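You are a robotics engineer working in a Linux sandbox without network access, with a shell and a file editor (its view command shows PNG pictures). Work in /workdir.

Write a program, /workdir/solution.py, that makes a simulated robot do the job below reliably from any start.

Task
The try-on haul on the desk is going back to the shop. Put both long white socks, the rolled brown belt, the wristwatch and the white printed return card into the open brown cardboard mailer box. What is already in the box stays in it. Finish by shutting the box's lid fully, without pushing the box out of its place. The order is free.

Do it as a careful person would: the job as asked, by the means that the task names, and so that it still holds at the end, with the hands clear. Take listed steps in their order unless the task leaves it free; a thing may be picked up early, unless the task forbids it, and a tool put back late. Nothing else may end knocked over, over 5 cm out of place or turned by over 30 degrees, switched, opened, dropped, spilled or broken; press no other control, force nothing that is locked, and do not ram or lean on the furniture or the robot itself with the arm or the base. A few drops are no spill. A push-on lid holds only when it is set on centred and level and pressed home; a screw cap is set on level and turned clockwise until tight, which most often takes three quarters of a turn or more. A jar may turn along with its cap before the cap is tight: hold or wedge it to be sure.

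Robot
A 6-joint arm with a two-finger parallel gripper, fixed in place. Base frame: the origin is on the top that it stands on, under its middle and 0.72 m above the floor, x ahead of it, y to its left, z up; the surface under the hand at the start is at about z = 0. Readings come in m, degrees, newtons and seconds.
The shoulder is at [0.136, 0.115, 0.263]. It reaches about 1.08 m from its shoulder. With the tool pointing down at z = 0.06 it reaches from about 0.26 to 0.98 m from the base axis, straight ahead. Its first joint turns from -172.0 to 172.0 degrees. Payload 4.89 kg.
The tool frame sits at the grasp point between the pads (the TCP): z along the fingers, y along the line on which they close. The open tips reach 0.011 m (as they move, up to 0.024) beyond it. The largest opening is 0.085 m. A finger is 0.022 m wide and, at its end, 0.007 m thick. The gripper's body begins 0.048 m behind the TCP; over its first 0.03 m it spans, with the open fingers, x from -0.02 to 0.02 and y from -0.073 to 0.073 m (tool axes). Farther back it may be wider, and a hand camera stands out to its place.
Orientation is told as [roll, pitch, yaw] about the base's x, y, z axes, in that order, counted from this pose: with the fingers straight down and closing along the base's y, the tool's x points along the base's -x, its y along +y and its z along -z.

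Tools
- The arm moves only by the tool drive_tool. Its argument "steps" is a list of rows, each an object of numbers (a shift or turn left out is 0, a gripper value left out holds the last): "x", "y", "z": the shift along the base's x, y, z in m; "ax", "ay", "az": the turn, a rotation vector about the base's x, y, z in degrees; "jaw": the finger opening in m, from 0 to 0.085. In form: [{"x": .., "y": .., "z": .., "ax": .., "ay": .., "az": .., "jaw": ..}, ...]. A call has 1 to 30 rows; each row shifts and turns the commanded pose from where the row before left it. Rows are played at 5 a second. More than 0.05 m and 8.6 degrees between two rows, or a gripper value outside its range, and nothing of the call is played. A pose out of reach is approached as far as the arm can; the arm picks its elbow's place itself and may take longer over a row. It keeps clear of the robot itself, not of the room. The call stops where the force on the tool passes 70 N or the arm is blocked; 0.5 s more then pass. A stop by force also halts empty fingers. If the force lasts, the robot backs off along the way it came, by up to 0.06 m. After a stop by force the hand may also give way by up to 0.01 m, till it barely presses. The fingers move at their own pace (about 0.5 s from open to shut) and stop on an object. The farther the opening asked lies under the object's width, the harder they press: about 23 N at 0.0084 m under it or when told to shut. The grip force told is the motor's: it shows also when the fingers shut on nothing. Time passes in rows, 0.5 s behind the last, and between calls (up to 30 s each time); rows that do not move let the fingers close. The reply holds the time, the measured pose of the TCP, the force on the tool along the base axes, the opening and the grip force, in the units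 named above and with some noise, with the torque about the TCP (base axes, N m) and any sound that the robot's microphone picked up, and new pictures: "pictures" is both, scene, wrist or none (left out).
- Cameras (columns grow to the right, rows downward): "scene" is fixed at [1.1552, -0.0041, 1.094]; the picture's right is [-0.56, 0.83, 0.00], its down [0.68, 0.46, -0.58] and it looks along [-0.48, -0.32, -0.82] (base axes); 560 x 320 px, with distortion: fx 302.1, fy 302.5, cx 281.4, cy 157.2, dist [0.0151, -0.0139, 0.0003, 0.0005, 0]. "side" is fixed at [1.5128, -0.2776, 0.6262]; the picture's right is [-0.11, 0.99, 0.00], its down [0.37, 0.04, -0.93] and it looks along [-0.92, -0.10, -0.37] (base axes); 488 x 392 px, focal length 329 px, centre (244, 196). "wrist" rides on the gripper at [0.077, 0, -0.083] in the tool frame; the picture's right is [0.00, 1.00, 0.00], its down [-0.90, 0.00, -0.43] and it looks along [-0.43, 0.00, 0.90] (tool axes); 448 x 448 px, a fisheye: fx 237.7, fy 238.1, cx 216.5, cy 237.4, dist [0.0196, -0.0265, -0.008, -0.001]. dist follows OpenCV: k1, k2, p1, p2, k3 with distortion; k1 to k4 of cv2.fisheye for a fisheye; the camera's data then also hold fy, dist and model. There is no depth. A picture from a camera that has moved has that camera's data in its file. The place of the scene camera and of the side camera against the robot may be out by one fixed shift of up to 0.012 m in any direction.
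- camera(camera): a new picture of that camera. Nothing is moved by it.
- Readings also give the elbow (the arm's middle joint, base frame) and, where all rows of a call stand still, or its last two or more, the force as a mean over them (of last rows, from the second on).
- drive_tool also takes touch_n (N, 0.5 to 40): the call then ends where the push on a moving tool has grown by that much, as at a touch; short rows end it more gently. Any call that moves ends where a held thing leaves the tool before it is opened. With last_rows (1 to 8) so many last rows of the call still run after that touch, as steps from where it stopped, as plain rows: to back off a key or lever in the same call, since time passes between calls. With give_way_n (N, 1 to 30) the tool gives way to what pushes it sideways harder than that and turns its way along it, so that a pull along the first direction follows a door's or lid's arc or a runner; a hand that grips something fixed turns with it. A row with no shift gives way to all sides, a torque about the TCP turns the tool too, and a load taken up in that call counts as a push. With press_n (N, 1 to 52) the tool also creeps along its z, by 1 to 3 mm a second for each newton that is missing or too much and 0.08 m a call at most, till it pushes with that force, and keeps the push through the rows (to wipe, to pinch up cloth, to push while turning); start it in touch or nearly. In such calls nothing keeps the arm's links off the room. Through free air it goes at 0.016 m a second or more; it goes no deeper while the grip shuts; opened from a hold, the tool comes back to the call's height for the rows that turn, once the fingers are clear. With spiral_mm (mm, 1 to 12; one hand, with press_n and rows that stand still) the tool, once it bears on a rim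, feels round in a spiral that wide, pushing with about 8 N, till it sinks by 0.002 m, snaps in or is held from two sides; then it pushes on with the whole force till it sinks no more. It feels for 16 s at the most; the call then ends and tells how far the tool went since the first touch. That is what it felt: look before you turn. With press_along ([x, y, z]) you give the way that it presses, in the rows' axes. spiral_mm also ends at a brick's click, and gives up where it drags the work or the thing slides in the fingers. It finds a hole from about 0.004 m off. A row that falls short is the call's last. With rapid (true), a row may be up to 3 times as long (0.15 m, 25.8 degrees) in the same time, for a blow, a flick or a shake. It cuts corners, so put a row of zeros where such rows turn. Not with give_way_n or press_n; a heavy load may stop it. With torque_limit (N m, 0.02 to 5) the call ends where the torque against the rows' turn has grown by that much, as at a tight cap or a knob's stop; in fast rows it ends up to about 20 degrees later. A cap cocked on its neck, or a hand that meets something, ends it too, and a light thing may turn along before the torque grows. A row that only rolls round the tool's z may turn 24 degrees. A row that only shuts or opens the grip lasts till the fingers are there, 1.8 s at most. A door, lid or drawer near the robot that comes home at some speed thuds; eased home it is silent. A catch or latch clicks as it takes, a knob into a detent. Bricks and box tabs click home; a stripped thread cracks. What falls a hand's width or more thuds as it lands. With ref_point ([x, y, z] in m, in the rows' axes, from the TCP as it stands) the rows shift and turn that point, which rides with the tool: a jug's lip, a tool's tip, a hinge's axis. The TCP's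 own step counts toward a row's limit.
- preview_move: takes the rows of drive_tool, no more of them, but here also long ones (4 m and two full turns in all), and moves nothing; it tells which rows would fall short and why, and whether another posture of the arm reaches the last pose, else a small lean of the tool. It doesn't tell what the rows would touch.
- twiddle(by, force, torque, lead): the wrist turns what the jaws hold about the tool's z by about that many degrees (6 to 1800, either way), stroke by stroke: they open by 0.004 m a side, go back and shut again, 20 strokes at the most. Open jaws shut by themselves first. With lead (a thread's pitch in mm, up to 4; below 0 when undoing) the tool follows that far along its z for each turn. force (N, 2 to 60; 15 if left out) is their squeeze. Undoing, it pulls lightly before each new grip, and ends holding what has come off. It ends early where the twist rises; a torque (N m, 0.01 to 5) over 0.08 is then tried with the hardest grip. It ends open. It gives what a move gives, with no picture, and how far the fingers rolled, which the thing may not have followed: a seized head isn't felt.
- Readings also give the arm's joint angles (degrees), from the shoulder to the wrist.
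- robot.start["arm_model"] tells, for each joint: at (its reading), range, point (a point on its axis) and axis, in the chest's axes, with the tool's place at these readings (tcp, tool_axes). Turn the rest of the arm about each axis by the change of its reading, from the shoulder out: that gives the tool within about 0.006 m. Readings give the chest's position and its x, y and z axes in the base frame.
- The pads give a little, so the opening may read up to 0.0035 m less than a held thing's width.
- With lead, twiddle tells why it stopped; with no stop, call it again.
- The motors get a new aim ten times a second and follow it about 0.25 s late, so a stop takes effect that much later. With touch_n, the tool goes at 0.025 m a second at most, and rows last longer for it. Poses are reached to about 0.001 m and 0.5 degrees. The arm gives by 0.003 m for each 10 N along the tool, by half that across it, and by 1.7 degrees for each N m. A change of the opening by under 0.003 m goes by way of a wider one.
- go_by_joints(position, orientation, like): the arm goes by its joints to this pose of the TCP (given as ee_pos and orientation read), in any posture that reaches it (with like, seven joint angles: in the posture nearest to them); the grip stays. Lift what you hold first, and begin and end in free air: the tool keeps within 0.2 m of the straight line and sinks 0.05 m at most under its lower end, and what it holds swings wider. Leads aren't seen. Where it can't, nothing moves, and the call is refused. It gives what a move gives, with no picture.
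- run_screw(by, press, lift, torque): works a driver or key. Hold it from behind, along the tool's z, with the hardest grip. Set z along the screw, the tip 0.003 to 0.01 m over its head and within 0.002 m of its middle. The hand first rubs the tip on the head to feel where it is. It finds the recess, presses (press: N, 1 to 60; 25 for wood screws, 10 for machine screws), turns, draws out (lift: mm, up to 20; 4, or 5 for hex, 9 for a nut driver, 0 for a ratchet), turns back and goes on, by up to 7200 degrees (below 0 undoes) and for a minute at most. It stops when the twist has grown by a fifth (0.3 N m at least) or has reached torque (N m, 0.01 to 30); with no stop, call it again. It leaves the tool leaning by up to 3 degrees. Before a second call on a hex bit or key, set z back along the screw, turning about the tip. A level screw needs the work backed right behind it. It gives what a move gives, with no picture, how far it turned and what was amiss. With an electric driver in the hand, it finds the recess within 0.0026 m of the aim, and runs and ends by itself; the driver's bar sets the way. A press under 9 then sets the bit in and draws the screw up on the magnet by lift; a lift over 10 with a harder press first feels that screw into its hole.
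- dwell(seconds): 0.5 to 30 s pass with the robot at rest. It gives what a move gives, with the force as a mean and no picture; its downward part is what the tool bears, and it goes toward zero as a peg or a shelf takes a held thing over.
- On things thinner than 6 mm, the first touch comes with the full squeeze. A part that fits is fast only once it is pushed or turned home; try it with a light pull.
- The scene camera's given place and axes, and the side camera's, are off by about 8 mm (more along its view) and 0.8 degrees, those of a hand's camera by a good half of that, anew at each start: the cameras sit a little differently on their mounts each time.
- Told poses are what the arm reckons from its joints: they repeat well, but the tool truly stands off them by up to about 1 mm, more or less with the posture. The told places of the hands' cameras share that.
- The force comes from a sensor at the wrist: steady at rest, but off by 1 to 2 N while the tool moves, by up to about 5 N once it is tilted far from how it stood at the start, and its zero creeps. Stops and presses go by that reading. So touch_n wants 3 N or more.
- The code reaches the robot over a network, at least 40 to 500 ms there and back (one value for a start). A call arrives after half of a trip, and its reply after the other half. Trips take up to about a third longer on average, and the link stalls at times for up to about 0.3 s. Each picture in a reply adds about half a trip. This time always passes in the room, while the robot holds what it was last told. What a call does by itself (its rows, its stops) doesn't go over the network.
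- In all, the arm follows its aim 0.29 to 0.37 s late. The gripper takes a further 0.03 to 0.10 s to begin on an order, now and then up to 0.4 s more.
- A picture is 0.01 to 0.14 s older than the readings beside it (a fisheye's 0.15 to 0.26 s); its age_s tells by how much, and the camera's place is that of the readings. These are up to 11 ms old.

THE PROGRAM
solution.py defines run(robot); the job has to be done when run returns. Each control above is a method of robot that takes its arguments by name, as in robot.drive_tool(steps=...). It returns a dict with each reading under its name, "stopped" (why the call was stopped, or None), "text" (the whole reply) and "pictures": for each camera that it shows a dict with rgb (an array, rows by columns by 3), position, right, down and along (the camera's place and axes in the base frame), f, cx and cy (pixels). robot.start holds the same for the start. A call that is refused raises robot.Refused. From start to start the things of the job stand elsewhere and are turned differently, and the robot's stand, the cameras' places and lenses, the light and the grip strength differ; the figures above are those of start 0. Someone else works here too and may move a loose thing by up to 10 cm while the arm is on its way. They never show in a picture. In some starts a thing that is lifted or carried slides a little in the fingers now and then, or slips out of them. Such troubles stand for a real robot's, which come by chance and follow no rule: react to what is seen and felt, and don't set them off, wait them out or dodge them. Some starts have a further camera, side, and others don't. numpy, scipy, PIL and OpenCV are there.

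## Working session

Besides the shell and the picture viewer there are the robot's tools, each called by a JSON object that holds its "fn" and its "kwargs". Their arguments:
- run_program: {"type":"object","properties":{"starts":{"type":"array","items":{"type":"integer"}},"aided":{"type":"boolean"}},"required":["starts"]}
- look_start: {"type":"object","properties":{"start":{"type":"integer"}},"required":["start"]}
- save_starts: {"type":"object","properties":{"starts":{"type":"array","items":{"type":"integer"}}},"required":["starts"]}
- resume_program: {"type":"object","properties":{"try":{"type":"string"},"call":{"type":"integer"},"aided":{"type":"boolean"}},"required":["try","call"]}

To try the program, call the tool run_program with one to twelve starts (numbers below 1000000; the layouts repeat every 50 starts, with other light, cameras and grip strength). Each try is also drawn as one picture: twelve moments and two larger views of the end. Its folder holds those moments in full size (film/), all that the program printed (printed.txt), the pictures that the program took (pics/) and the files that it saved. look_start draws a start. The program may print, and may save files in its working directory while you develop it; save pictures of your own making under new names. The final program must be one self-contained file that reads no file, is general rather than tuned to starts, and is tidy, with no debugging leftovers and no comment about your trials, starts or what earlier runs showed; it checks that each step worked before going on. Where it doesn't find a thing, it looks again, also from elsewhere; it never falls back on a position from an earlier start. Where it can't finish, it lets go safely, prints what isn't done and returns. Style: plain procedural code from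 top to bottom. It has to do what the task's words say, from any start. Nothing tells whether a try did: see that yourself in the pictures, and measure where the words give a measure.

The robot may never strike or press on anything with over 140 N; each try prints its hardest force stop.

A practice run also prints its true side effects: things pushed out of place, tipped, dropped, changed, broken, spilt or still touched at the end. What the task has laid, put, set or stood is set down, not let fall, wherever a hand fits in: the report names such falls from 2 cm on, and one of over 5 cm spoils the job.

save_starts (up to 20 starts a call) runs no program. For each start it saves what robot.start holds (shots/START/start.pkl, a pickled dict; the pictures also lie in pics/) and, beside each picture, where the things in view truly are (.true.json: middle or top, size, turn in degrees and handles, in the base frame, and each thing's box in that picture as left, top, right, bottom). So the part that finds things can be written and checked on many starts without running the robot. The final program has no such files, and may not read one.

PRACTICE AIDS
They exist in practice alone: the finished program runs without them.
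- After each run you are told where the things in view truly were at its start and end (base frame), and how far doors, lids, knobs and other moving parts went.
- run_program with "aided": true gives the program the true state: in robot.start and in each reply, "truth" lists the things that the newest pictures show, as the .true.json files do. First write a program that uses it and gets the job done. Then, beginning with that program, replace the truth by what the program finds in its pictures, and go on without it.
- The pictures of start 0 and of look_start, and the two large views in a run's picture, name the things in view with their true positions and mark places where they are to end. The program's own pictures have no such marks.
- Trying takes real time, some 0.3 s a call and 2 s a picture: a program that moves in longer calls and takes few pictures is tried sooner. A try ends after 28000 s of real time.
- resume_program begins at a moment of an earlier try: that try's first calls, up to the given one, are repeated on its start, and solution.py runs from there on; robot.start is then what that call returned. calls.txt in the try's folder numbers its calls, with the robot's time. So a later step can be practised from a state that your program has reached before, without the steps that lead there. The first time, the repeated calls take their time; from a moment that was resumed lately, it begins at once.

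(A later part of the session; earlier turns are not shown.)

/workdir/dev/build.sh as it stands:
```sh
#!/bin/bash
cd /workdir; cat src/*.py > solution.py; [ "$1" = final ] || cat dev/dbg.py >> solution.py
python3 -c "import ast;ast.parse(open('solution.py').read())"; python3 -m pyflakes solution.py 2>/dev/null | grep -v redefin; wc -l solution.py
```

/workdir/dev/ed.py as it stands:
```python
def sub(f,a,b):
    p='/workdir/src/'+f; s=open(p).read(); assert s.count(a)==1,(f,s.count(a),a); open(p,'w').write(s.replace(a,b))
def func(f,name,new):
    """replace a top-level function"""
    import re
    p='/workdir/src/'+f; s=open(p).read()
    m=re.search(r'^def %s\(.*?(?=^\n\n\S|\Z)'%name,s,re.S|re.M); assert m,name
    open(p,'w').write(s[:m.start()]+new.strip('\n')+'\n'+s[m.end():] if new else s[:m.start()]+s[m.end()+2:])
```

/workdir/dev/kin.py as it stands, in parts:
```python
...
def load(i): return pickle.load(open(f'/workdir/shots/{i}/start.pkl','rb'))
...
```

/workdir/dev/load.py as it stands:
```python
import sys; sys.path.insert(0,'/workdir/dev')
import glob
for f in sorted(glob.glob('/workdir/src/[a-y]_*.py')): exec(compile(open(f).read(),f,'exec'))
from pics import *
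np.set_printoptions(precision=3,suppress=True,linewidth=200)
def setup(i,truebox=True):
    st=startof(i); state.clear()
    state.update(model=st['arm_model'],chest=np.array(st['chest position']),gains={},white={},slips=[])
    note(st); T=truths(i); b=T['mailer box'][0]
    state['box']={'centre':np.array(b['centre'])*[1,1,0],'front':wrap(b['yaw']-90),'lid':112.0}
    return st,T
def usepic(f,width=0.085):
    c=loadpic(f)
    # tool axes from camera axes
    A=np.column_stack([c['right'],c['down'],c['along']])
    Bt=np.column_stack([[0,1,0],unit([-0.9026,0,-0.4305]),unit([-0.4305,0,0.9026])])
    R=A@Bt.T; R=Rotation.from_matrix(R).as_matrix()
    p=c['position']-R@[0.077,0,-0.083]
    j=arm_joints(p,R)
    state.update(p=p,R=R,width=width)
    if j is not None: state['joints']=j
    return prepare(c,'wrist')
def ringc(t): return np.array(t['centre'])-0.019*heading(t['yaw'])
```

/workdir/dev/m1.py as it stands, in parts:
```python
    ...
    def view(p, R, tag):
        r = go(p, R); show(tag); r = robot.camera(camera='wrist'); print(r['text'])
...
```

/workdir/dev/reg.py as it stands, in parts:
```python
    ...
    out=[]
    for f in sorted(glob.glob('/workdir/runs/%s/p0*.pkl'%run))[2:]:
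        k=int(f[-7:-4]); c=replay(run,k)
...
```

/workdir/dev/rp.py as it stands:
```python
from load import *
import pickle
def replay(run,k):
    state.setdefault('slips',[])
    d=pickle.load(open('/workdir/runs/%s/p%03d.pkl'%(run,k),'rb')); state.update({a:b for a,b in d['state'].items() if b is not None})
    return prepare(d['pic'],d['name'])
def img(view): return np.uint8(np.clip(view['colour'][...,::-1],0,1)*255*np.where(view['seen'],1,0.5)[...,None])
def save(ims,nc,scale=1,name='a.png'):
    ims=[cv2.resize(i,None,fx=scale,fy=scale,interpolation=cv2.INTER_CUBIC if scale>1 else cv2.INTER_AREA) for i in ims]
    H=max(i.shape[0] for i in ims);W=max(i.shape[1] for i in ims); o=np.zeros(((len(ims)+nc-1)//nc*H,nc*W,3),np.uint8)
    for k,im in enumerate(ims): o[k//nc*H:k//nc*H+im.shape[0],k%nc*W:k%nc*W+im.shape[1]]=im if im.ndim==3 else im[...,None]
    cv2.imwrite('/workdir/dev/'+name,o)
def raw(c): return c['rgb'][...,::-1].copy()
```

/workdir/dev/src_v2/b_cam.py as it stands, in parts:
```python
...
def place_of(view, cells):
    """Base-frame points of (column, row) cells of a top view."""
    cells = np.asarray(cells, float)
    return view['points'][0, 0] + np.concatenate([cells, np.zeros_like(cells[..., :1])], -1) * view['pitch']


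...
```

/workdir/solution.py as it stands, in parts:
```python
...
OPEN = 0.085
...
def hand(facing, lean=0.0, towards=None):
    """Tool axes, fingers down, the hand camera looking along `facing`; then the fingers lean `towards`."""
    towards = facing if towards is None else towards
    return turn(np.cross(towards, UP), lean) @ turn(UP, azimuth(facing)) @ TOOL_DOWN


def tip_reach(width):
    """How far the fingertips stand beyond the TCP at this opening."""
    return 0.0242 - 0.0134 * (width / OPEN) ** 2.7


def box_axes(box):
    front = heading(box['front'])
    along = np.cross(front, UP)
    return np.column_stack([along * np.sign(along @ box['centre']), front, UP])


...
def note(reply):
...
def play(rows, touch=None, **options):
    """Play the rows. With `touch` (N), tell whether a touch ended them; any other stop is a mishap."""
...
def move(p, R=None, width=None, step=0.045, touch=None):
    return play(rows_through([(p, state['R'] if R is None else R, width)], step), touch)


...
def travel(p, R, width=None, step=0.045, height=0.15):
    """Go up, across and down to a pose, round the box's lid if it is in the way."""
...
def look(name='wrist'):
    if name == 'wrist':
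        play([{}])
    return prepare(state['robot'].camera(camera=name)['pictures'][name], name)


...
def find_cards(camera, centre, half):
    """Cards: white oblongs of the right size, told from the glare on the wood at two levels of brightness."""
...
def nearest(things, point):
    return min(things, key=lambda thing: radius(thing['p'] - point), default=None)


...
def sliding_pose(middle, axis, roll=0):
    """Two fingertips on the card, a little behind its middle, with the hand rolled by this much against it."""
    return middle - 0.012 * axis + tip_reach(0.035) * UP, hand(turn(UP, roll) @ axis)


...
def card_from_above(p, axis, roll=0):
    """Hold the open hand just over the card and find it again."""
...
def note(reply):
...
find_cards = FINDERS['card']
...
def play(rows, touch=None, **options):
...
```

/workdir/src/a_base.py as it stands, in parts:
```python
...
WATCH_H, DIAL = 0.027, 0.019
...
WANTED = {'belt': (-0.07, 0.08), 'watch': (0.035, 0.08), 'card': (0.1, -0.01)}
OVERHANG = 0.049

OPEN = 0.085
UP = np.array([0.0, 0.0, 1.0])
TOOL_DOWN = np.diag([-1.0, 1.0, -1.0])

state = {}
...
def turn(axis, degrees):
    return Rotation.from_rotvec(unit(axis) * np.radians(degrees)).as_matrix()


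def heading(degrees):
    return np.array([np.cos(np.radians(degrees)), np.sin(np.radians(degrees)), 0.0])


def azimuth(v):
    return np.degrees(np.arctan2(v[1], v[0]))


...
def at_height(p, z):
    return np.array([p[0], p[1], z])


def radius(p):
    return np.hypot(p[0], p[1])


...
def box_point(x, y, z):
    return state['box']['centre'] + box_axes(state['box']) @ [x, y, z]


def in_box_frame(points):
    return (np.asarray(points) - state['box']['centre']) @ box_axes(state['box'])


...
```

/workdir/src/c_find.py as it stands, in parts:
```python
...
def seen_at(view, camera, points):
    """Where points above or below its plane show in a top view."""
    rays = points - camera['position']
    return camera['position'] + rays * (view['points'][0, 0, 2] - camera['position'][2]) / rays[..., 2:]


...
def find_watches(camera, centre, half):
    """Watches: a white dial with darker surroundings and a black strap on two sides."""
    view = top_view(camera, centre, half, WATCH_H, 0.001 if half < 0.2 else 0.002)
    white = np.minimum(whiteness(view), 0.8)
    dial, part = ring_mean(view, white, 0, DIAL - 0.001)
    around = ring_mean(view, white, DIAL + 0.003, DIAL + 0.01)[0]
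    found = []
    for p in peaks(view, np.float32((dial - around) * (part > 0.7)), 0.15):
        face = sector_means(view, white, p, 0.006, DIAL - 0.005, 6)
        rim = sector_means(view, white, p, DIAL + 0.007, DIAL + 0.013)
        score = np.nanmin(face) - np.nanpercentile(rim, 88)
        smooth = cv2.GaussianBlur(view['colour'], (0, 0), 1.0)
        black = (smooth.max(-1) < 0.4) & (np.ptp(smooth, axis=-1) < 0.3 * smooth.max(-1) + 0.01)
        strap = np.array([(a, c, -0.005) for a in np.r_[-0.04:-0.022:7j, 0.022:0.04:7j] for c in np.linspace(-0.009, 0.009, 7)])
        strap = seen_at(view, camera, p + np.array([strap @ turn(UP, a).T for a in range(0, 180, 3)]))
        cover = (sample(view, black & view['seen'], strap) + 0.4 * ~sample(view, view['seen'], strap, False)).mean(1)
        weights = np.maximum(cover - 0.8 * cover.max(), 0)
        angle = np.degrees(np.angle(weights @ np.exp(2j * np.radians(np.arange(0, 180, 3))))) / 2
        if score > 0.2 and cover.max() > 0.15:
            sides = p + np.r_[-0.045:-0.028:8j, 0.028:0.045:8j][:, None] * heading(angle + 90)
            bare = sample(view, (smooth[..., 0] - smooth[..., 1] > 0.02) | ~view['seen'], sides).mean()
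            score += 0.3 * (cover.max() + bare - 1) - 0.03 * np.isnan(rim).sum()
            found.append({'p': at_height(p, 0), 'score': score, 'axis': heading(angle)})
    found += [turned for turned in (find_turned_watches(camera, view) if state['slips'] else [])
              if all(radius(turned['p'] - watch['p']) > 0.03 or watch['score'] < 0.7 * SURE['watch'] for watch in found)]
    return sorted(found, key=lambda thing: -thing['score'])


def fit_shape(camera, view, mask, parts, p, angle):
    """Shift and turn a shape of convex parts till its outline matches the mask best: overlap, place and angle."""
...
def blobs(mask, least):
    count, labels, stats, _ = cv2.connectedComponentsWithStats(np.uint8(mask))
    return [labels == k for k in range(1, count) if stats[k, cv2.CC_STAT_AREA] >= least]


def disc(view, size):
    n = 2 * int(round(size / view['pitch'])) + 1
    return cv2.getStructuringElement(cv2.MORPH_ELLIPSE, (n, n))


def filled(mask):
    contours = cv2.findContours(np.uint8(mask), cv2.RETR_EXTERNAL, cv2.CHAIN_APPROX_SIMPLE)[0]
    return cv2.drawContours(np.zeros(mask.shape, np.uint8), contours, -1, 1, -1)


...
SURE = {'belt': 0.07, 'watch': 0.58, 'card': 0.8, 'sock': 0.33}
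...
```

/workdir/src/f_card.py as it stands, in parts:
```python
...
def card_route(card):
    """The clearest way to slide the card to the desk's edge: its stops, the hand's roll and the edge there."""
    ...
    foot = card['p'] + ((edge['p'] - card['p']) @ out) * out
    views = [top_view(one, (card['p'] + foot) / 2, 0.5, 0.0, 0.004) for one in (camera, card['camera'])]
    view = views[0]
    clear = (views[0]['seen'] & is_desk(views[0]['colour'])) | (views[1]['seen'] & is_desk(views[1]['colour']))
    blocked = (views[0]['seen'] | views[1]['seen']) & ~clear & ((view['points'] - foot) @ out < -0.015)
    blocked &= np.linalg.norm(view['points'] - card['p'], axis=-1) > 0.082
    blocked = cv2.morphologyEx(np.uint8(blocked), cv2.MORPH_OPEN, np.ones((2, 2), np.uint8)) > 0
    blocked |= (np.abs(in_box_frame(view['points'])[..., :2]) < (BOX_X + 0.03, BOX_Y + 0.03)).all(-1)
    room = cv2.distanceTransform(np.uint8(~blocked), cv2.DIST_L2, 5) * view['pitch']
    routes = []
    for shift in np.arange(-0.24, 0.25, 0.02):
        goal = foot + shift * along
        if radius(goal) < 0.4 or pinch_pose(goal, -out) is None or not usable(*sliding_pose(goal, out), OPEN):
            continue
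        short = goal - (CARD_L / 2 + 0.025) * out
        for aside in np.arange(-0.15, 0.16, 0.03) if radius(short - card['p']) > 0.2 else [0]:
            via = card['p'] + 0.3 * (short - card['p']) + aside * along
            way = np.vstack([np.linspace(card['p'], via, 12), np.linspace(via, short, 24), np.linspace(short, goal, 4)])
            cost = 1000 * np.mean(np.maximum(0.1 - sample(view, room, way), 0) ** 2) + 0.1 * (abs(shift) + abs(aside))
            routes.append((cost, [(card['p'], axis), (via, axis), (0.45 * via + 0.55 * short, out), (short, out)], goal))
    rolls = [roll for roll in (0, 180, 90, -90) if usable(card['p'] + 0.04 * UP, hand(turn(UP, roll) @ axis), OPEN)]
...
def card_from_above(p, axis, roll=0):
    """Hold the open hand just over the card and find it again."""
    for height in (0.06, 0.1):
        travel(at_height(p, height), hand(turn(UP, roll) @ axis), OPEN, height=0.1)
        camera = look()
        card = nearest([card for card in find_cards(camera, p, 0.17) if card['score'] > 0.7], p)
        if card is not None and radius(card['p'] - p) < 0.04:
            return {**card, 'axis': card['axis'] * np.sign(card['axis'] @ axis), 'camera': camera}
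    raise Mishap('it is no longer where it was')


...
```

View /workdir/dev/a.png

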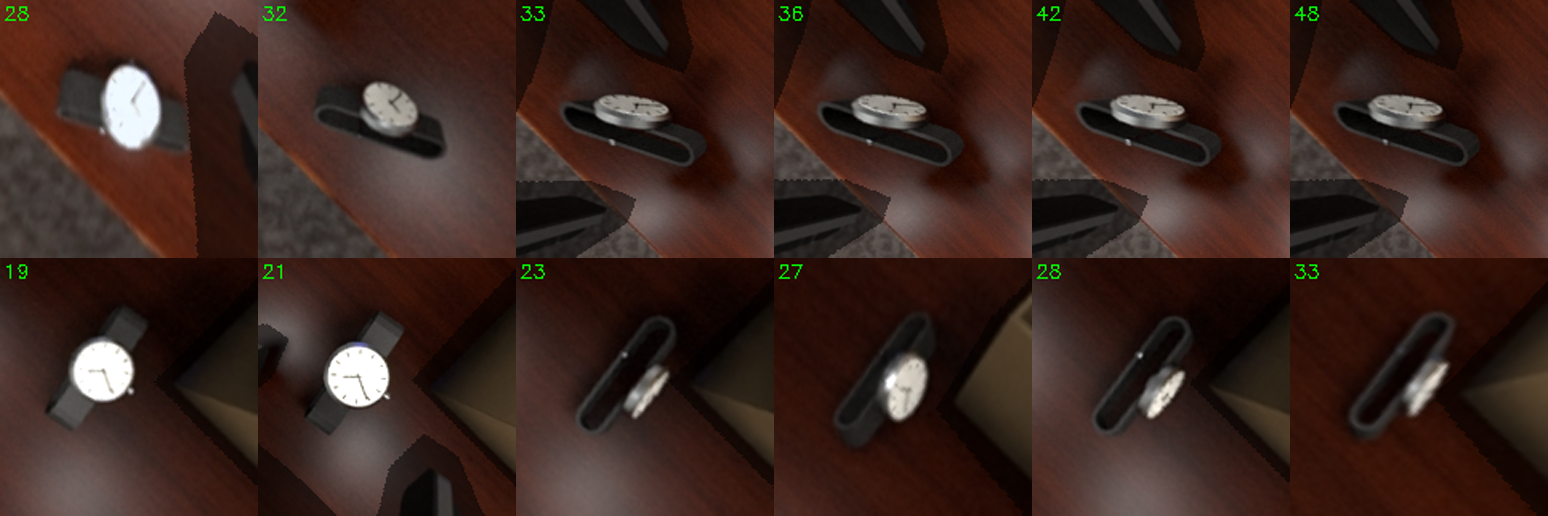

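```bash
cd /workdir/dev && cat > t2.py <<'E'
from ed import *
func('c_find.py','find_turned_watches','''
def watch_shape(roll):
    """The corners of a watch's strap and of its case, as it lies when rolled about its long axis."""
    strap = [(x * s, y, z) for x, z in ((0.037, 0), (0.043, 0.009), (0.037, 0.018)) for s in (1, -1) for y in (-0.0105, 0.0105)]
    case = [DIAL * heading(a) + z * UP for a in range(0, 360, 30) for z in (0.018, WATCH_H)]
    parts = [(np.array(part) - WATCH_H / 2 * UP) @ turn([1, 0, 0], roll).T for part in (strap, case)]
    return [part - np.vstack(parts)[:, 2].min() * UP for part in parts]


def find_turned_watches(camera, view):
    """Watches that have slipped out and lie on their side or their dial: a grey shape on the wood."""
    r, g, b = cv2.split(cv2.GaussianBlur(view['colour'], (0, 0), 0.001 / view['pitch']))
    grey = filled(view['seen'] & (r - g < 0.12 * r + 0.006) & (np.abs(g - b) < 0.2 * g + 0.008))
    found = []
    for blob in blobs(cv2.morphologyEx(grey, cv2.MORPH_OPEN, disc(view, 0.004)), 0.0012 / view['pitch'] ** 2):
        cell, size, angle = cv2.minAreaRect(cv2.findNonZero(np.uint8(blob)))
        p, angle = at_height(place_of(view, cell), 0), angle if size[0] > size[1] else angle + 90
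        near_slip = radius(p) > 0.24 and any(radius(p - place) < 0.35 for place in state['slips'])
        if near_slip and 0.06 < max(size) * view['pitch'] < 0.12 and np.percentile(g[blob], 30) < 0.5:
            overlap, p, angle = max((fit_shape(camera, view, blob, watch_shape(roll), p, angle) for roll in (180, 65, -65)),
                                    key=lambda fit: fit[0])
            around = (cv2.dilate(np.uint8(blob), disc(view, 0.012)) > 0) & ~blob
            wood = np.where(view['seen'], r - g > 0.12 * r, 0.5)[around].mean()
            found.append({'p': p, 'score': 2 * overlap + wood - 1.8, 'axis': heading(angle)})
    return found
''')
sub('c_find.py','''    found += [turned for turned in (find_turned_watches(camera, view) if state['slips'] else [])
              if all(radius(turned['p'] - watch['p']) > 0.03 or watch['score'] < 0.7 * SURE['watch'] for watch in found)]
''','''    for turned in find_turned_watches(camera, view) if state['slips'] else []:
        rivals = [watch for watch in found if radius(turned['p'] - watch['p']) < 0.035]
        if all(watch['score'] < turned['score'] - 0.1 for watch in rivals):
            found = [watch for watch in found if radius(turned['p'] - watch['p']) >= 0.035] + [turned]
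''')
E
python3 t2.py; cat > t.py <<'E'
from rp import *
import glob,sys,collections
for run in sys.argv[1:]:
    out=collections.defaultdict(list)
    for f in sorted(glob.glob('/workdir/runs/%s/p0*.pkl'%run))[18:56]:
        k=int(f[-7:-4]); c=replay(run,k)
        if 'model' not in c or state['R'][2,2]>-0.7 or state['width']<0.08: continue
        state['slips']=[box_point(-0.4,0.35,0),box_point(-0.15,0.3,0),box_point(0,0.2,0)]
        z=state['p'][2]
        aim=state['p']-state['R'][:,2]*z/state['R'][2,2]
        r=find_watches(c,aim,0.17) if z<0.2 else find_watches(c,at_height(c['position']+0.3*c['along'],0),0.6)
        for t in r:
            q=in_box_frame(t['p'])
            if t['score']>0.4: out[tuple(np.round(q[:2]*10)/10)].append('%d:%.2f'%(k,t['score'])+('(%.3f,%.3f,%d)'%(q[0],q[1],azimuth(t['axis'])%180) if z<0.1 else ''))
    print(run,'; '.join('(%.1f,%.1f) %s'%(*a,' '.join(b[:7])) for a,b in out.items()))
E
python3 t.py 018_start4 018_start18 016_start4 016_start8 016_start12 018_start8 018_start13 018_start16 018_start19; grep 'card \[\|^  pic' ../runs/018_start8/log.txt | sed 's/array//g' | paste -sd' ' | sed 's/  */ /g; s/wrist white [0-9]*//g' | cut -c700-2600
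```

```text
018_start4 (-0.3,0.3) 20:0.78(-0.337,0.284,16) 22:0.84 23:0.84(-0.343,0.292,19) 24:0.81(-0.334,0.285,18); (-0.2,0.4) 31:0.99 32:0.78 35:0.49 38:0.51 41:0.49 49:1.05(-0.232,0.449,17); (-0.2,0.5) 33:1.03(-0.239,0.457,19) 36:1.03(-0.239,0.457,19) 39:1.03(-0.239,0.457,19) 42:1.04(-0.239,0.457,19) 44:0.62 45:1.03(-0.239,0.457,19) 47:0.61; (0.3,0.2) 34:0.41 37:0.43 40:0.43 43:0.45 46:0.45 50:0.47 56:0.43
018_start18 (-0.2,0.2) 19:0.87 20:0.74(-0.245,0.193,134) 21:0.77(-0.242,0.201,120) 23:0.92 27:1.04 28:0.96 33:0.93; (-0.2,-0.1) 20:0.53(-0.241,-0.064,87); (0.3,0.2) 27:0.42 45:0.41; (0.1,0.5) 33:0.53; (0.4,0.2) 39:0.53
016_start4 (-0.3,0.3) 19:0.79 20:1.04(-0.340,0.289,19) 21:0.74(-0.325,0.286,8) 23:0.85 24:0.82(-0.341,0.296,18) 25:0.82(-0.331,0.288,18); (0.3,0.2) 22:0.44 46:0.42 52:0.41; (-0.0,0.2) 27:0.75 32:0.70 35:0.66 39:0.58 42:0.56 56:0.68; (-0.3,0.5) 34:0.61 47:0.82; (-0.0,0.5) 37:0.41; (-0.2,0.5) 45:0.40(-0.196,0.537,41)
016_start8 (0.3,0.2) 23:0.43; (-0.2,0.3) 24:0.75 29:0.79 31:0.43 32:0.98 37:0.86 39:0.44 44:0.46; (-0.3,0.5) 24:0.74 25:0.80 26:0.86(-0.342,0.458,8) 27:0.77(-0.341,0.460,8) 34:0.52; (-0.4,0.5) 26:0.47(-0.381,0.525,50); (-0.5,0.1) 33:0.42; (-0.1,0.4) 35:0.48; (0.1,0.4) 35:0.43; (-0.2,0.4) 37:0.55; (-0.2,0.5) 45:0.46(-0.229,0.523,42)
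016_start12 (-0.4,0.4) 25:0.83 26:0.83(-0.396,0.439,82) 27:0.68(-0.398,0.436,82); (-0.2,0.3) 29:0.52 32:0.89 33:0.91 38:0.90 40:0.92 48:0.83(-0.201,0.335,140) 52:1.01; (-0.5,0.4) 32:0.61 40:0.66 46:0.63; (-0.0,0.4) 33:0.56 53:0.57; (0.3,0.2) 33:0.40 53:0.47; (-0.5,0.1) 34:0.40 54:0.42; (-0.5,0.3) 52:0.57
018_start8 (-0.3,0.5) 19:0.77 20:0.78 21:0.86(-0.342,0.458,8) 22:0.78(-0.341,0.461,10); (-0.2,0.3) 19:0.73 29:0.74 35:0.74 38:0.76 41:0.78 44:0.77 47:0.80; (-0.4,0.5) 21:0.48(-0.380,0.526,52); (-0.2,0.2) 24:0.84 25:0.69(-0.205,0.238,166) 26:0.76(-0.204,0.240,170); (-0.1,0.3) 24:0.52; (0.3,0.2) 27:0.41 39:0.45 51:0.41
018_start13 (0.0,0.3) 20:0.40; (-0.4,0.4) 24:0.78 25:0.79 26:0.74(-0.440,0.412,93) 27:0.71(-0.435,0.408,79); (-0.0,0.4) 33:0.43 35:0.66(-0.049,0.395,124); (-0.1,0.4) 34:0.89(-0.055,0.396,123); (-0.2,0.5) 41:0.73(-0.215,0.534,84); (-0.5,0.5) 41:0.57(-0.501,0.531,90); (-0.3,0.5) 51:0.62(-0.329,0.535,82); (-0.6,0.5) 51:0.61(-0.614,0.530,92); (0.4,0.2) 53:0.44; (-0.5,0.1) 56:0.62
018_start16 (-0.4,0.5) 19:0.69(-0.403,0.469,48) 20:0.82(-0.408,0.463,51); (-0.3,0.3) 22:0.90 23:0.68(-0.253,0.257,51) 24:0.74(-0.257,0.251,47); (0.3,0.2) 31:0.44 34:0.42; (0.4,0.2) 41:0.46 44:0.42; (-0.5,0.1) 44:0.58
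018_start19 (-0.4,0.4) 19:0.84 20:0.58(-0.433,0.437,18) 21:0.59(-0.437,0.433,16); (-0.4,0.3) 24:0.52 25:0.50 26:0.82 27:0.81 28:0.85(-0.396,0.274,79) 29:0.65(-0.400,0.279,78); (0.3,0.2) 30:0.41; (-0.2,0.5) 35:0.71(-0.217,0.530,175) 41:0.67(-0.207,0.532,169) 42:0.74(-0.211,0.530,175); (-0.5,0.5) 35:0.65(-0.509,0.530,3) 39:0.52(-0.479,0.540,10) 41:0.60(-0.500,0.531,6) 42:0.67(-0.498,0.529,0); (-0.2,0.6) 44:0.66
pic 45  pic 46  card [(([-0.412, 0.342]), 1.47, 8)] pic 47  pic 48  card [(([-0.412, 0.346]), 1.458, 8)] pic 49  card [(([-0.408, 0.39 ]), 1.459, 51)] pic 50  card [(([-0.407, 0.39 ]), 1.466, 51)] pic 51  pic 52  card [(([-0.406, 0.389]), 1.475, 51)] pic 53  pic 54  card [(([-0.406, 0.393]), 1.464, 51)] pic 55  card [(([-0.423, 0.409]), 1.458, 77)] pic 56  card [(([-0.425, 0.478]), 1.46, 89)] pic 57  card [(([-0.425, 0.477]), 1.464, 89)] pic 58  pic 59  card [(([-0.422, 0.476]), 1.47, 89)] pic 60  pic 61  card [(([-0.424, 0.479]), 1.459, 89)] pic 62  card [(([-0.422, 0.486]), 1.458, 89)] pic 63  card [(([-0.421, 0.485]), 1.459, 89)] pic 64  card [(([-0.371, -0.16 ]), 1.491, 3)] pic 65  card [] card [] pic 66  card [(([-0.421, 0.485]), 1.475, 90)] pic 67  card [(([-0.419, 0.484]), 1.468, 89)] pic 68  pic 69  card [(([-0.42 , 0.487]), 1.456, 89)] pic 70  card [(([-0.425, 0.491]), 1.457, 93)] pic 71  card [(([-0.425, 0.49 ]), 1.458, 93)] pic 72  card [(([-0.423, 0.489]), 1.469, 93)] pic 73  pic 74  card [(([-0.424, 0.492]), 1.455, 93)] pic 75  card [(([-0.43 , 0.494]), 1.458, 90)] pic 76  card [(([-0.429, 0.493]), 1.463, 90)] pic 77  card [(([-0.427, 0.492]), 1.474, 91)] pic 78  pic 79  card [(([-0.427, 0.494]), 1.457, 91)] pic 80  card [(([-0.43 , 0.495]), 1.464, 90)] pic 81  card [(([-0.43 , 0.493]), 1.469, 90)] pic 82  card [(([-0.428, 0.492]), 1.475, 90)] pic 83  pic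 84  card [(([-0.429, 0.496]), 1.458, 90)] pic 85  pic 86  card [(([-0.282, 0.089]), 1.473, 76)] pic 87  pic 88  card [] pic 89  card [(([-0.28, 0.09]), 1.458, 76)] pic 90  card [(([-0.363, 0.419]), 1.46, 89)] pic 91  card [(([-0.367, 0.501]), 1.464, 90)] pic 92  pic 93  pic 94  pic 95  pic 96 
```

```bash
cd /workdir && grep 'slide:\|slide_card' runs/018_start8/log.txt | grep -v 'z *\]' | awk '{print}' | sed 's/tilt . //' | cut -c1-95 | sed -n '8,44p' | grep -v "0.03[0-9]\]" | cut -c1-70; python3 - <<'E'
import pickle
d=pickle.load(open('/workdir/runs/016_start8/p049.pkl','rb'))['state']
s=''.join(open('/workdir/src/'+f).read() for f in sorted(__import__('os').listdir('/workdir/src')))
s+='''

def run(robot):
    state.update({'robot': robot, 'gains': {}, 'white': {}, 'slips': [], 'model': %r, 'chest': np.array(%r)})
    state['box'] = {'centre': np.array(%r), 'front': %r, 'lid': 112.0}
    state['gains']['wrist'] = np.array(%r, np.float32)
    np.set_printoptions(precision=4, suppress=True)
    note(robot.start)
    def say(n): print(n, in_box_frame(state['p']), state['reply']['contact_force'])
    say('touch')
    out = box_axes(state['box'])[:, 1]
    first = True
    for goal in ((-0.38, 0.47), (-0.42, 0.42), (-0.42, 0.5), (-0.36, 0.43)):
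        if not first:
            p, R = sliding_pose(card['p'], card['axis'])
            move(p + 0.008 * UP, R, 0.035, step=0.02)
            move(p - 0.008 * UP, R, step=0.002, touch=3); say('touch')
        first = False
        play([{'z': -0.002}, {}, {}]); say('down')
        p, R = sliding_pose(box_point(*goal, 0), out)
        move(at_height(p, state['p'][2]), R, step=0.02); say('slid')
        play([{}, {}]); say('rest')
        play([{'z': 0.005}] * 3)
        card = card_from_above(box_point(*goal, 0), out)
        print(goal, in_box_frame(card['p']), azimuth(card['axis'] @ box_axes(state['box'])))
''' % (d['model'], d['chest'].tolist(), d['box']['centre'].tolist(), float(d['box']['front']), d['gains']['wrist'].tolist())
open('/workdir/solution.py','w').write(s)
E
```

```text
#153 335.8 [-0.37   0.49   0.024] F [1.7, -1.6, 7.4] w 0.0352 ['slide:
#178 391.9 [-0.433  0.342  0.026] tilt 24 F [-0.7, -0.8, 6.7] w 0.0 ['
#193 422.6 [-0.399  0.34   0.026] tilt 16 F [2.1, -0.1, 14.1] w 0.0 ['
#208 453.0 [-0.382  0.34   0.026] F [0.5, 0.4, 3.5] w 0.0 ['slide:990'
#223 483.6 [-0.361  0.34   0.026] F [0.2, 0.5, -3.0] w 0.0 ['slide:990
#239 509.6 [-0.423  0.345  0.03 ] F [-0.3, 0.1, -0.1] w 0.0355 ['slide
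#240 511.4 [-0.423  0.345  0.024] F [-0.6, 0.3, -0.2] w 0.0355 ['slide
#241 516.4 [-0.372  0.413  0.025] F [0.1, -0.8, 4.8] w 0.0352 ['slide:
#264 548.9 [-0.414  0.383  0.025] F [-0.6, 0.4, 0.3] w 0.0349 ['slide_
#265 552.1 [-0.387  0.414  0.025] F [0.2, 0.6, 0.9] w 0.0349 ['slide:9
#271 560.3 [-0.425  0.397  0.025] F [-0.1, 0.4, 0.2] w 0.0352 ['slide_
#272 562.8 [-0.387  0.489  0.024] F [-0.2, -2.3, 23.4] w 0.0355 ['slid
#295 597.0 [-0.424  0.467  0.024] F [1.2, 0.1, 8.1] w 0.0352 ['slide_c
#296 598.9 [-0.382  0.489  0.024] F [-0.2, 0.2, 1.9] w 0.0352 ['slide:
#324 642.6 [-0.421  0.475  0.03 ] F [-0.2, 0.6, 0.4] w 0.0349 ['slide_
#325 644.5 [-0.42   0.474  0.024] F [0.1, 0.7, -0.3] w 0.0349 ['slide_
#326 646.6 [-0.379  0.49   0.025] F [0.7, 0.8, -0.5] w 0.0349 ['slide:
#346 671.5 [-0.422  0.479  0.024] F [0.1, 1.0, 0.4] w 0.0355 ['slide_c
#347 674.0 [-0.383  0.489  0.025] F [0.2, 0.6, 1.3] w 0.0352 ['slide:9
#367 699.8 [-0.427  0.483  0.024] F [0.4, 0.3, 0.2] w 0.0352 ['slide_c
#368 702.3 [-0.387  0.488  0.024] F [0.4, 0.8, 0.5] w 0.0352 ['slide:9
```

{"fn": "resume_program", "kwargs": {"try": "016_start8", "call": 233, "aided": true}}

```text
start 8: the program crashed; ended at 473 s after 10 calls; force stops 0; side effects: wristwatch was dropped, not set down; wristwatch was let fall 14 cm into its place; picture: runs/019_start8/film.png
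truly, at the start (base frame, m): white sock middle [0.522, 0.06, 0.008], its own corners (two of the hem, then the upper outer ends) [[0.53, 0.255, 0.01], [0.45, 0.031, 0.009], [0.578, -0.131, 0.01], [0.622, -0.087, 0.011]], the middle of its top edge [0.532, 0.086, 0.006], 100% lying open; mailer box middle [0.834, 0.269, 0.048], turned -135.0 degrees; white sock middle [0.374, -0.035, 0.01], its own corners (two of the hem, then the upper outer ends) [[0.385, 0.153, 0.01], [0.305, -0.071, 0.009], [0.388, -0.126, 0.032], [0.443, -0.121, 0.026]], the middle of its top edge [0.388, -0.017, 0.006], 96% lying open; rolled belt middle [0.542, 0.509, 0.019], turned -109.0 degrees; wristwatch middle [0.261, 0.352, 0.014], turned -170.0 degrees; return card middle [0.682, -0.103, 0.0], its own corners [[0.697, -0.03, 0.0], [0.612, -0.124, 0.0], [0.668, -0.175, 0.0], [0.753, -0.081, 0.0]], 100% lying open; mailer lid middle [1.003, 0.1, 0.276], turned to 112.0 degrees (shut 0.0, open 112.0)
truly, at the end (base frame, m): white sock middle [0.862, 0.171, 0.045], its own corners (two of the hem, then the upper outer ends) [[0.875, 0.091, 0.016], [0.84, 0.222, 0.023], [0.889, 0.195, 0.037], [0.882, 0.188, 0.033]], the middle of its top edge [0.864, 0.195, 0.085], 45% lying open; mailer box middle [0.834, 0.269, 0.048], turned -135.0 degrees; white sock middle [0.785, 0.302, 0.036], its own corners (two of the hem, then the upper outer ends) [[0.854, 0.251, 0.032], [0.776, 0.3, 0.066], [0.787, 0.322, 0.026], [0.763, 0.319, 0.029]], the middle of its top edge [0.746, 0.272, 0.022], 55% lying open; rolled belt middle [0.697, 0.268, 0.041], turned -97.0 degrees; wristwatch middle [0.502, 0.365, 0.014], turned 169.0 degrees; return card middle [0.2, 0.291, 0.0], its own corners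 [[0.126, 0.302, 0.0], [0.224, 0.221, 0.0], [0.273, 0.279, 0.0], [0.175, 0.361, 0.0]], 100% lying open; mailer lid middle [1.003, 0.1, 0.276], turned to 112.0 degrees (shut 0.0, open 112.0); wide desk drawer middle [0.303, 0.185, -0.106], slid to 0.0 (shut 0.0, open 0.328); door key middle [0.237, -0.011, 0.001], turned -115.0 degrees; tape measure middle [0.622, 0.255, 0.037], turned -135.0 degrees
truly, parts that move: mailer lid turns from 0 (shut) to 112 (open) degrees: 112 at the start, 112 to 112 on the way, 112 at the end; wide desk drawer slides from 0 (shut) to 328 (open) mm: 0 at the start, 0 to 0 on the way, 0 at the end
touch [-0.4038  0.4171  0.0242] [0.2, 0.4, 3.6]
down [-0.4059  0.4173  0.0244] [-2.7, -1.8, -1.7]
slid [-0.3784  0.4585  0.0242] [0.0, 0.6, -2.8]
rest [-0.3787  0.4584  0.0238] [0.4, 1.3, 8.1]
Traceback (most recent call last):
  File "solution.py", line 1498, in run
    card = card_from_above(box_point(*goal, 0), out)
  File "solution.py", line 1238, in card_from_above
    raise Mishap('it is no longer where it was')
<run_path>.Mishap: it is no longer where it was
```

```bash
cd /workdir && cat > dev/mk.py <<'E'
import pickle,os,sys
def make(run,k,body):
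    d=pickle.load(open('/workdir/runs/%s/p%03d.pkl'%(run,k),'rb'))['state']
    s=''.join(open('/workdir/src/'+f).read() for f in sorted(os.listdir('/workdir/src')))
    s+='''

def run(robot):
    state.update({'robot': robot, 'gains': {}, 'white': {}, 'slips': [], 'way back': None, 'views': [], 'model': %r, 'chest': np.array(%r)})
    state['box'] = {'centre': np.array(%r), 'front': %r, 'lid': 112.0}
    state['gains']['wrist'] = np.array(%r, np.float32)
    np.set_printoptions(precision=4, suppress=True)
    note(robot.start)
''' % (d['model'], d['chest'].tolist(), d['box']['centre'].tolist(), float(d['box']['front']), d['gains']['wrist'].tolist())
    open('/workdir/solution.py','w').write(s+body)
E
cd dev; cat > t.py <<'E'
from mk import make
make('016_start8',49,'''
    out = box_axes(state['box'])[:, 1]
    def find(p):
        travel(at_height(p, 0.08), hand(out), OPEN, height=0.1)
        card = nearest(find_cards(look(), p, 0.17), p)
        card['axis'] = card['axis'] * np.sign(card['axis'] @ out)
        return card
    play([{'z': 0.005}] * 3)
    card = find(state['p'])
    for depth, width in ((0.005, 0.035), (0.003, 0.035), (0.001, 0.035), (0.008, 0.035), (0.003, 0.012), (0.005, 0.05)):
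        goal = box_point(-0.37 if in_box_frame(card['p'])[0] < -0.395 else -0.42, 0.42, 0)
        p, R = sliding_pose(card['p'], card['axis'])
        p = p + (tip_reach(width) - tip_reach(0.035)) * UP
        move(p + 0.008 * UP, R, width, step=0.02)
        move(p - 0.008 * UP, R, step=0.002, touch=3)
        F = []
        play([{'z': -depth}, {}]); F.append(state['reply']['contact_force'][2])
        for k in range(2): play([{}]); F.append(state['reply']['contact_force'][2])
        p, R = sliding_pose(goal, out)
        move(at_height(p, state['p'][2]), R, step=0.015); F.append(state['reply']['contact_force'][2])
        for k in range(2): play([{}]); F.append(state['reply']['contact_force'][2])
        z = state['p'][2]
        try: play([{'z': 0.005}] * 4)
        except Mishap: play([{'z': 0.005}] * 3)
        old, card = card, find(goal)
        print(depth, width, F, z, in_box_frame(old['p'])[:2], in_box_frame(goal)[:2], in_box_frame(card['p'])[:2])
''')
E
python3 t.py
```

```text
(no output)
```

{"fn": "resume_program", "kwargs": {"try": "016_start8", "call": 233, "aided": true}}

```text
start 8: the program crashed; ended at 469 s after 7 calls; force stops 1, the hardest at 70 N; side effects: return card is still touched; wristwatch was dropped, not set down; wristwatch was let fall 14 cm into its place; picture: runs/020_start8/film.png
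truly, at the start (base frame, m): white sock middle [0.522, 0.06, 0.008], its own corners (two of the hem, then the upper outer ends) [[0.53, 0.255, 0.01], [0.45, 0.031, 0.009], [0.578, -0.131, 0.01], [0.622, -0.087, 0.011]], the middle of its top edge [0.532, 0.086, 0.006], 100% lying open; mailer box middle [0.834, 0.269, 0.048], turned -135.0 degrees; white sock middle [0.374, -0.035, 0.01], its own corners (two of the hem, then the upper outer ends) [[0.385, 0.153, 0.01], [0.305, -0.071, 0.009], [0.388, -0.126, 0.032], [0.443, -0.121, 0.026]], the middle of its top edge [0.388, -0.017, 0.006], 96% lying open; rolled belt middle [0.542, 0.509, 0.019], turned -109.0 degrees; wristwatch middle [0.261, 0.352, 0.014], turned -170.0 degrees; return card middle [0.682, -0.103, 0.0], its own corners [[0.697, -0.03, 0.0], [0.612, -0.124, 0.0], [0.668, -0.175, 0.0], [0.753, -0.081, 0.0]], 100% lying open; mailer lid middle [1.003, 0.1, 0.276], turned to 112.0 degrees (shut 0.0, open 112.0)
truly, at the end (base frame, m): white sock middle [0.862, 0.171, 0.045], its own corners (two of the hem, then the upper outer ends) [[0.875, 0.091, 0.016], [0.84, 0.222, 0.023], [0.889, 0.195, 0.037], [0.882, 0.188, 0.033]], the middle of its top edge [0.864, 0.195, 0.085], 45% lying open; mailer box middle [0.834, 0.269, 0.048], turned -135.0 degrees; white sock middle [0.785, 0.302, 0.036], its own corners (two of the hem, then the upper outer ends) [[0.854, 0.251, 0.032], [0.776, 0.3, 0.066], [0.787, 0.322, 0.026], [0.763, 0.319, 0.029]], the middle of its top edge [0.746, 0.272, 0.022], 55% lying open; rolled belt middle [0.697, 0.268, 0.041], turned -97.0 degrees; wristwatch middle [0.502, 0.365, 0.014], turned 169.0 degrees; return card middle [0.217, 0.269, 0.0], its own corners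 [[0.145, 0.285, 0.0], [0.238, 0.198, 0.0], [0.29, 0.254, 0.0], [0.197, 0.341, 0.0]], 100% lying open; mailer lid middle [1.003, 0.1, 0.276], turned to 112.0 degrees (shut 0.0, open 112.0); wide desk drawer middle [0.303, 0.185, -0.106], slid to 0.0 (shut 0.0, open 0.328); door key middle [0.237, -0.011, 0.001], turned -115.0 degrees; tape measure middle [0.622, 0.255, 0.037], turned -135.0 degrees
truly, parts that move: mailer lid turns from 0 (shut) to 112 (open) degrees: 112 at the start, 112 to 112 on the way, 112 at the end; wide desk drawer slides from 0 (shut) to 328 (open) mm: 0 at the start, 0 to 0 on the way, 0 at the end
Traceback (most recent call last):
  File "solution.py", line 1499, in run
    play([{'z': -depth}, {}]); F.append(state['reply']['contact_force'][2])
    ~~~~^^^^^^^^^^^^^^^^^^^^^
  File "solution.py", line 226, in play
    raise Mishap(stopped)
<run_path>.Mishap: stopped in row 2: the force on the tool passed its limit at 70 N (the readings are from after the stop); the commanded pose is now the measured one
```

```bash
cd /workdir/dev && cat > t.py <<'E'
import glob,re,pickle,numpy as np
from rp import *
rows=[]
for run in sorted(glob.glob('/workdir/runs/01[2568]_start*')):
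    fs=sorted(glob.glob(run+'/p0*.pkl'))
    if len(fs)<6: continue
    state.update({k:v for k,v in pickle.load(open(fs[5],'rb'))['state'].items() if v is not None})
    prev=None
    for l in open(run+'/log.txt'):
        m=re.match(r"#\d+ \S+ \[(.*?)\] tilt (\d+) F \[(.*?)\] w (\S+) \['(\w+):",l)
        if not m or m[5] not in('slide','slide_card'): prev=None; continue
        q=np.array(m[1].split(),float); F=np.array(m[3].split(','),float)
        if q[2]<0.027 and 'stopped' not in l and float(m[4])>0.02 and int(m[2])<3: rows.append((radius(box_point(*q)),F[2],run[-9:]))
rows.sort()
for a in np.arange(0.3,0.8,0.04):
    print('%.2f'%a,' '.join('%.0f'%f for r,f,_ in rows if a<=r<a+0.04))
E
python3 t.py
```

```text
0.30 
0.34 42 1 5 -1 1 28 2
0.38 2 1 2 0 23 6 1 6 5 2 6 8 -0 8 -2 1 4 6 7 6 5 1 6 3 7 5 8 8
0.42 6 6 6 5 5 -1 6 5 6 3 21 6 4 5
0.46 6 4 7 6 6 6 6
0.50 4 7 7 7 5 7 8 6 7 6 7 5 7 6 7 5 5 5 5 6 7
0.54 8 6 7 5 7 5 5 4 6 8 7 4 5 6 8 4 7
0.58 7 4 6 6 5 8 5 5 5 7 8 7
0.62 
0.66 
0.70 
0.74 
0.78 
```

```bash
cd /workdir/dev && cat > t2.py <<'E'
from ed import *
sub('f_card.py','''    room = cv2.distanceTransform(np.uint8(~blocked), cv2.DIST_L2, 5) * view['pitch']
''','''    room = cv2.distanceTransform(np.uint8(~blocked), cv2.DIST_L2, 5) * view['pitch']
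    room = np.minimum(room, np.linalg.norm(view['points'], axis=-1) - STEADY + 0.1)
''')
sub('f_card.py',"if radius(goal) < 0.4 or pinch_pose","if radius(goal) < STEADY - 0.02 or pinch_pose")
sub('f_card.py',"for shift in np.arange(-0.24, 0.25, 0.02):","for shift in np.arange(-0.3, 0.31, 0.02):")
sub('a_base.py',"OVERHANG = 0.049\n","OVERHANG = 0.049\n\n# From this far from the base (m) on, the arm is soft enough to press steadily on the desk.\nSTEADY = 0.52\n")
sub('f_card.py',"card is not None and radius(card['p'] - p) < 0.04","card is not None and radius(card['p'] - p) < 0.06")
E
python3 t2.py; cat > t.py <<'E'
from rp import *
import time,load
for run,kc,ke in (('016_start8',38,39),('015_start1',23,24),('015_start3',23,24),('015_start10',21,22),('015_start6',19,20)):
    cc=replay(run,kc); ce=replay(run,ke)
    load.view_of=lambda *a: ce
    print(run,in_box_frame(np.zeros(3))[:2])
    for xy,a in (((-0.37,-0.155),3),((-0.28,-0.155),3),((-0.46,-0.155),30)):
        card={'p':box_point(*xy,0),'axis':box_axes(state['box'])@heading(a),'camera':cc}
        r=card_route(card)
        print('  ',xy,a,r and ([in_box_frame(s[0])[:2].round(2).tolist() for s in r[0][1::2]],r[1],min(radius(p) for p in np.linspace(r[0][1][0],r[0][3][0],20)).round(3)))
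E
python3 t.py
```

```text
016_start8 [-0.775  0.396]
   (-0.37, -0.155) 3 ([[-0.36, 0.02], [-0.23, 0.43]], 0, np.float64(0.508))
   (-0.28, -0.155) 3 ([[-0.34, 0.02], [-0.26, 0.43]], 0, np.float64(0.498))
   (-0.46, -0.155) 30 ([[-0.39, 0.02], [-0.22, 0.43]], 0, np.float64(0.499))
015_start1 [-0.837  0.395]
   (-0.37, -0.155) 3 ([[-0.35, 0.02], [-0.31, 0.43]], 0, np.float64(0.521))
   (-0.28, -0.155) 3 ([[-0.35, 0.02], [-0.3, 0.43]], 0, np.float64(0.53))
   (-0.46, -0.155) 30 ([[-0.43, 0.02], [-0.26, 0.43]], 0, np.float64(0.519))
015_start3 [-0.888  0.393]
   (-0.37, -0.155) 3 ([[-0.36, 0.02], [-0.35, 0.43]], 0, np.float64(0.534))
   (-0.28, -0.155) 3 ([[-0.32, 0.02], [-0.32, 0.43]], 0, np.float64(0.566))
   (-0.46, -0.155) 30 ([[-0.5, 0.02], [-0.28, 0.43]], 0, np.float64(0.519))
015_start10 [-0.842  0.4  ]
   (-0.37, -0.155) 3 ([[-0.35, 0.02], [-0.29, 0.44]], 0, np.float64(0.54))
   (-0.28, -0.155) 3 ([[-0.32, 0.02], [-0.32, 0.44]], 0, np.float64(0.519))
   (-0.46, -0.155) 30 ([[-0.47, 0.02], [-0.2, 0.44]], 0, np.float64(0.516))
015_start6 [-0.845  0.388]
   (-0.37, -0.155) 3 ([[-0.37, 0.02], [-0.28, 0.43]], 0, np.float64(0.546))
   (-0.28, -0.155) 3 ([[-0.34, 0.02], [-0.29, 0.43]], 0, np.float64(0.549))
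   (-0.46, -0.155) 30 ([[-0.45, 0.02], [-0.23, 0.43]], 0, np.float64(0.524))
```

```bash
cd /workdir/dev && ./build.sh
```

```text
1524 solution.py
```

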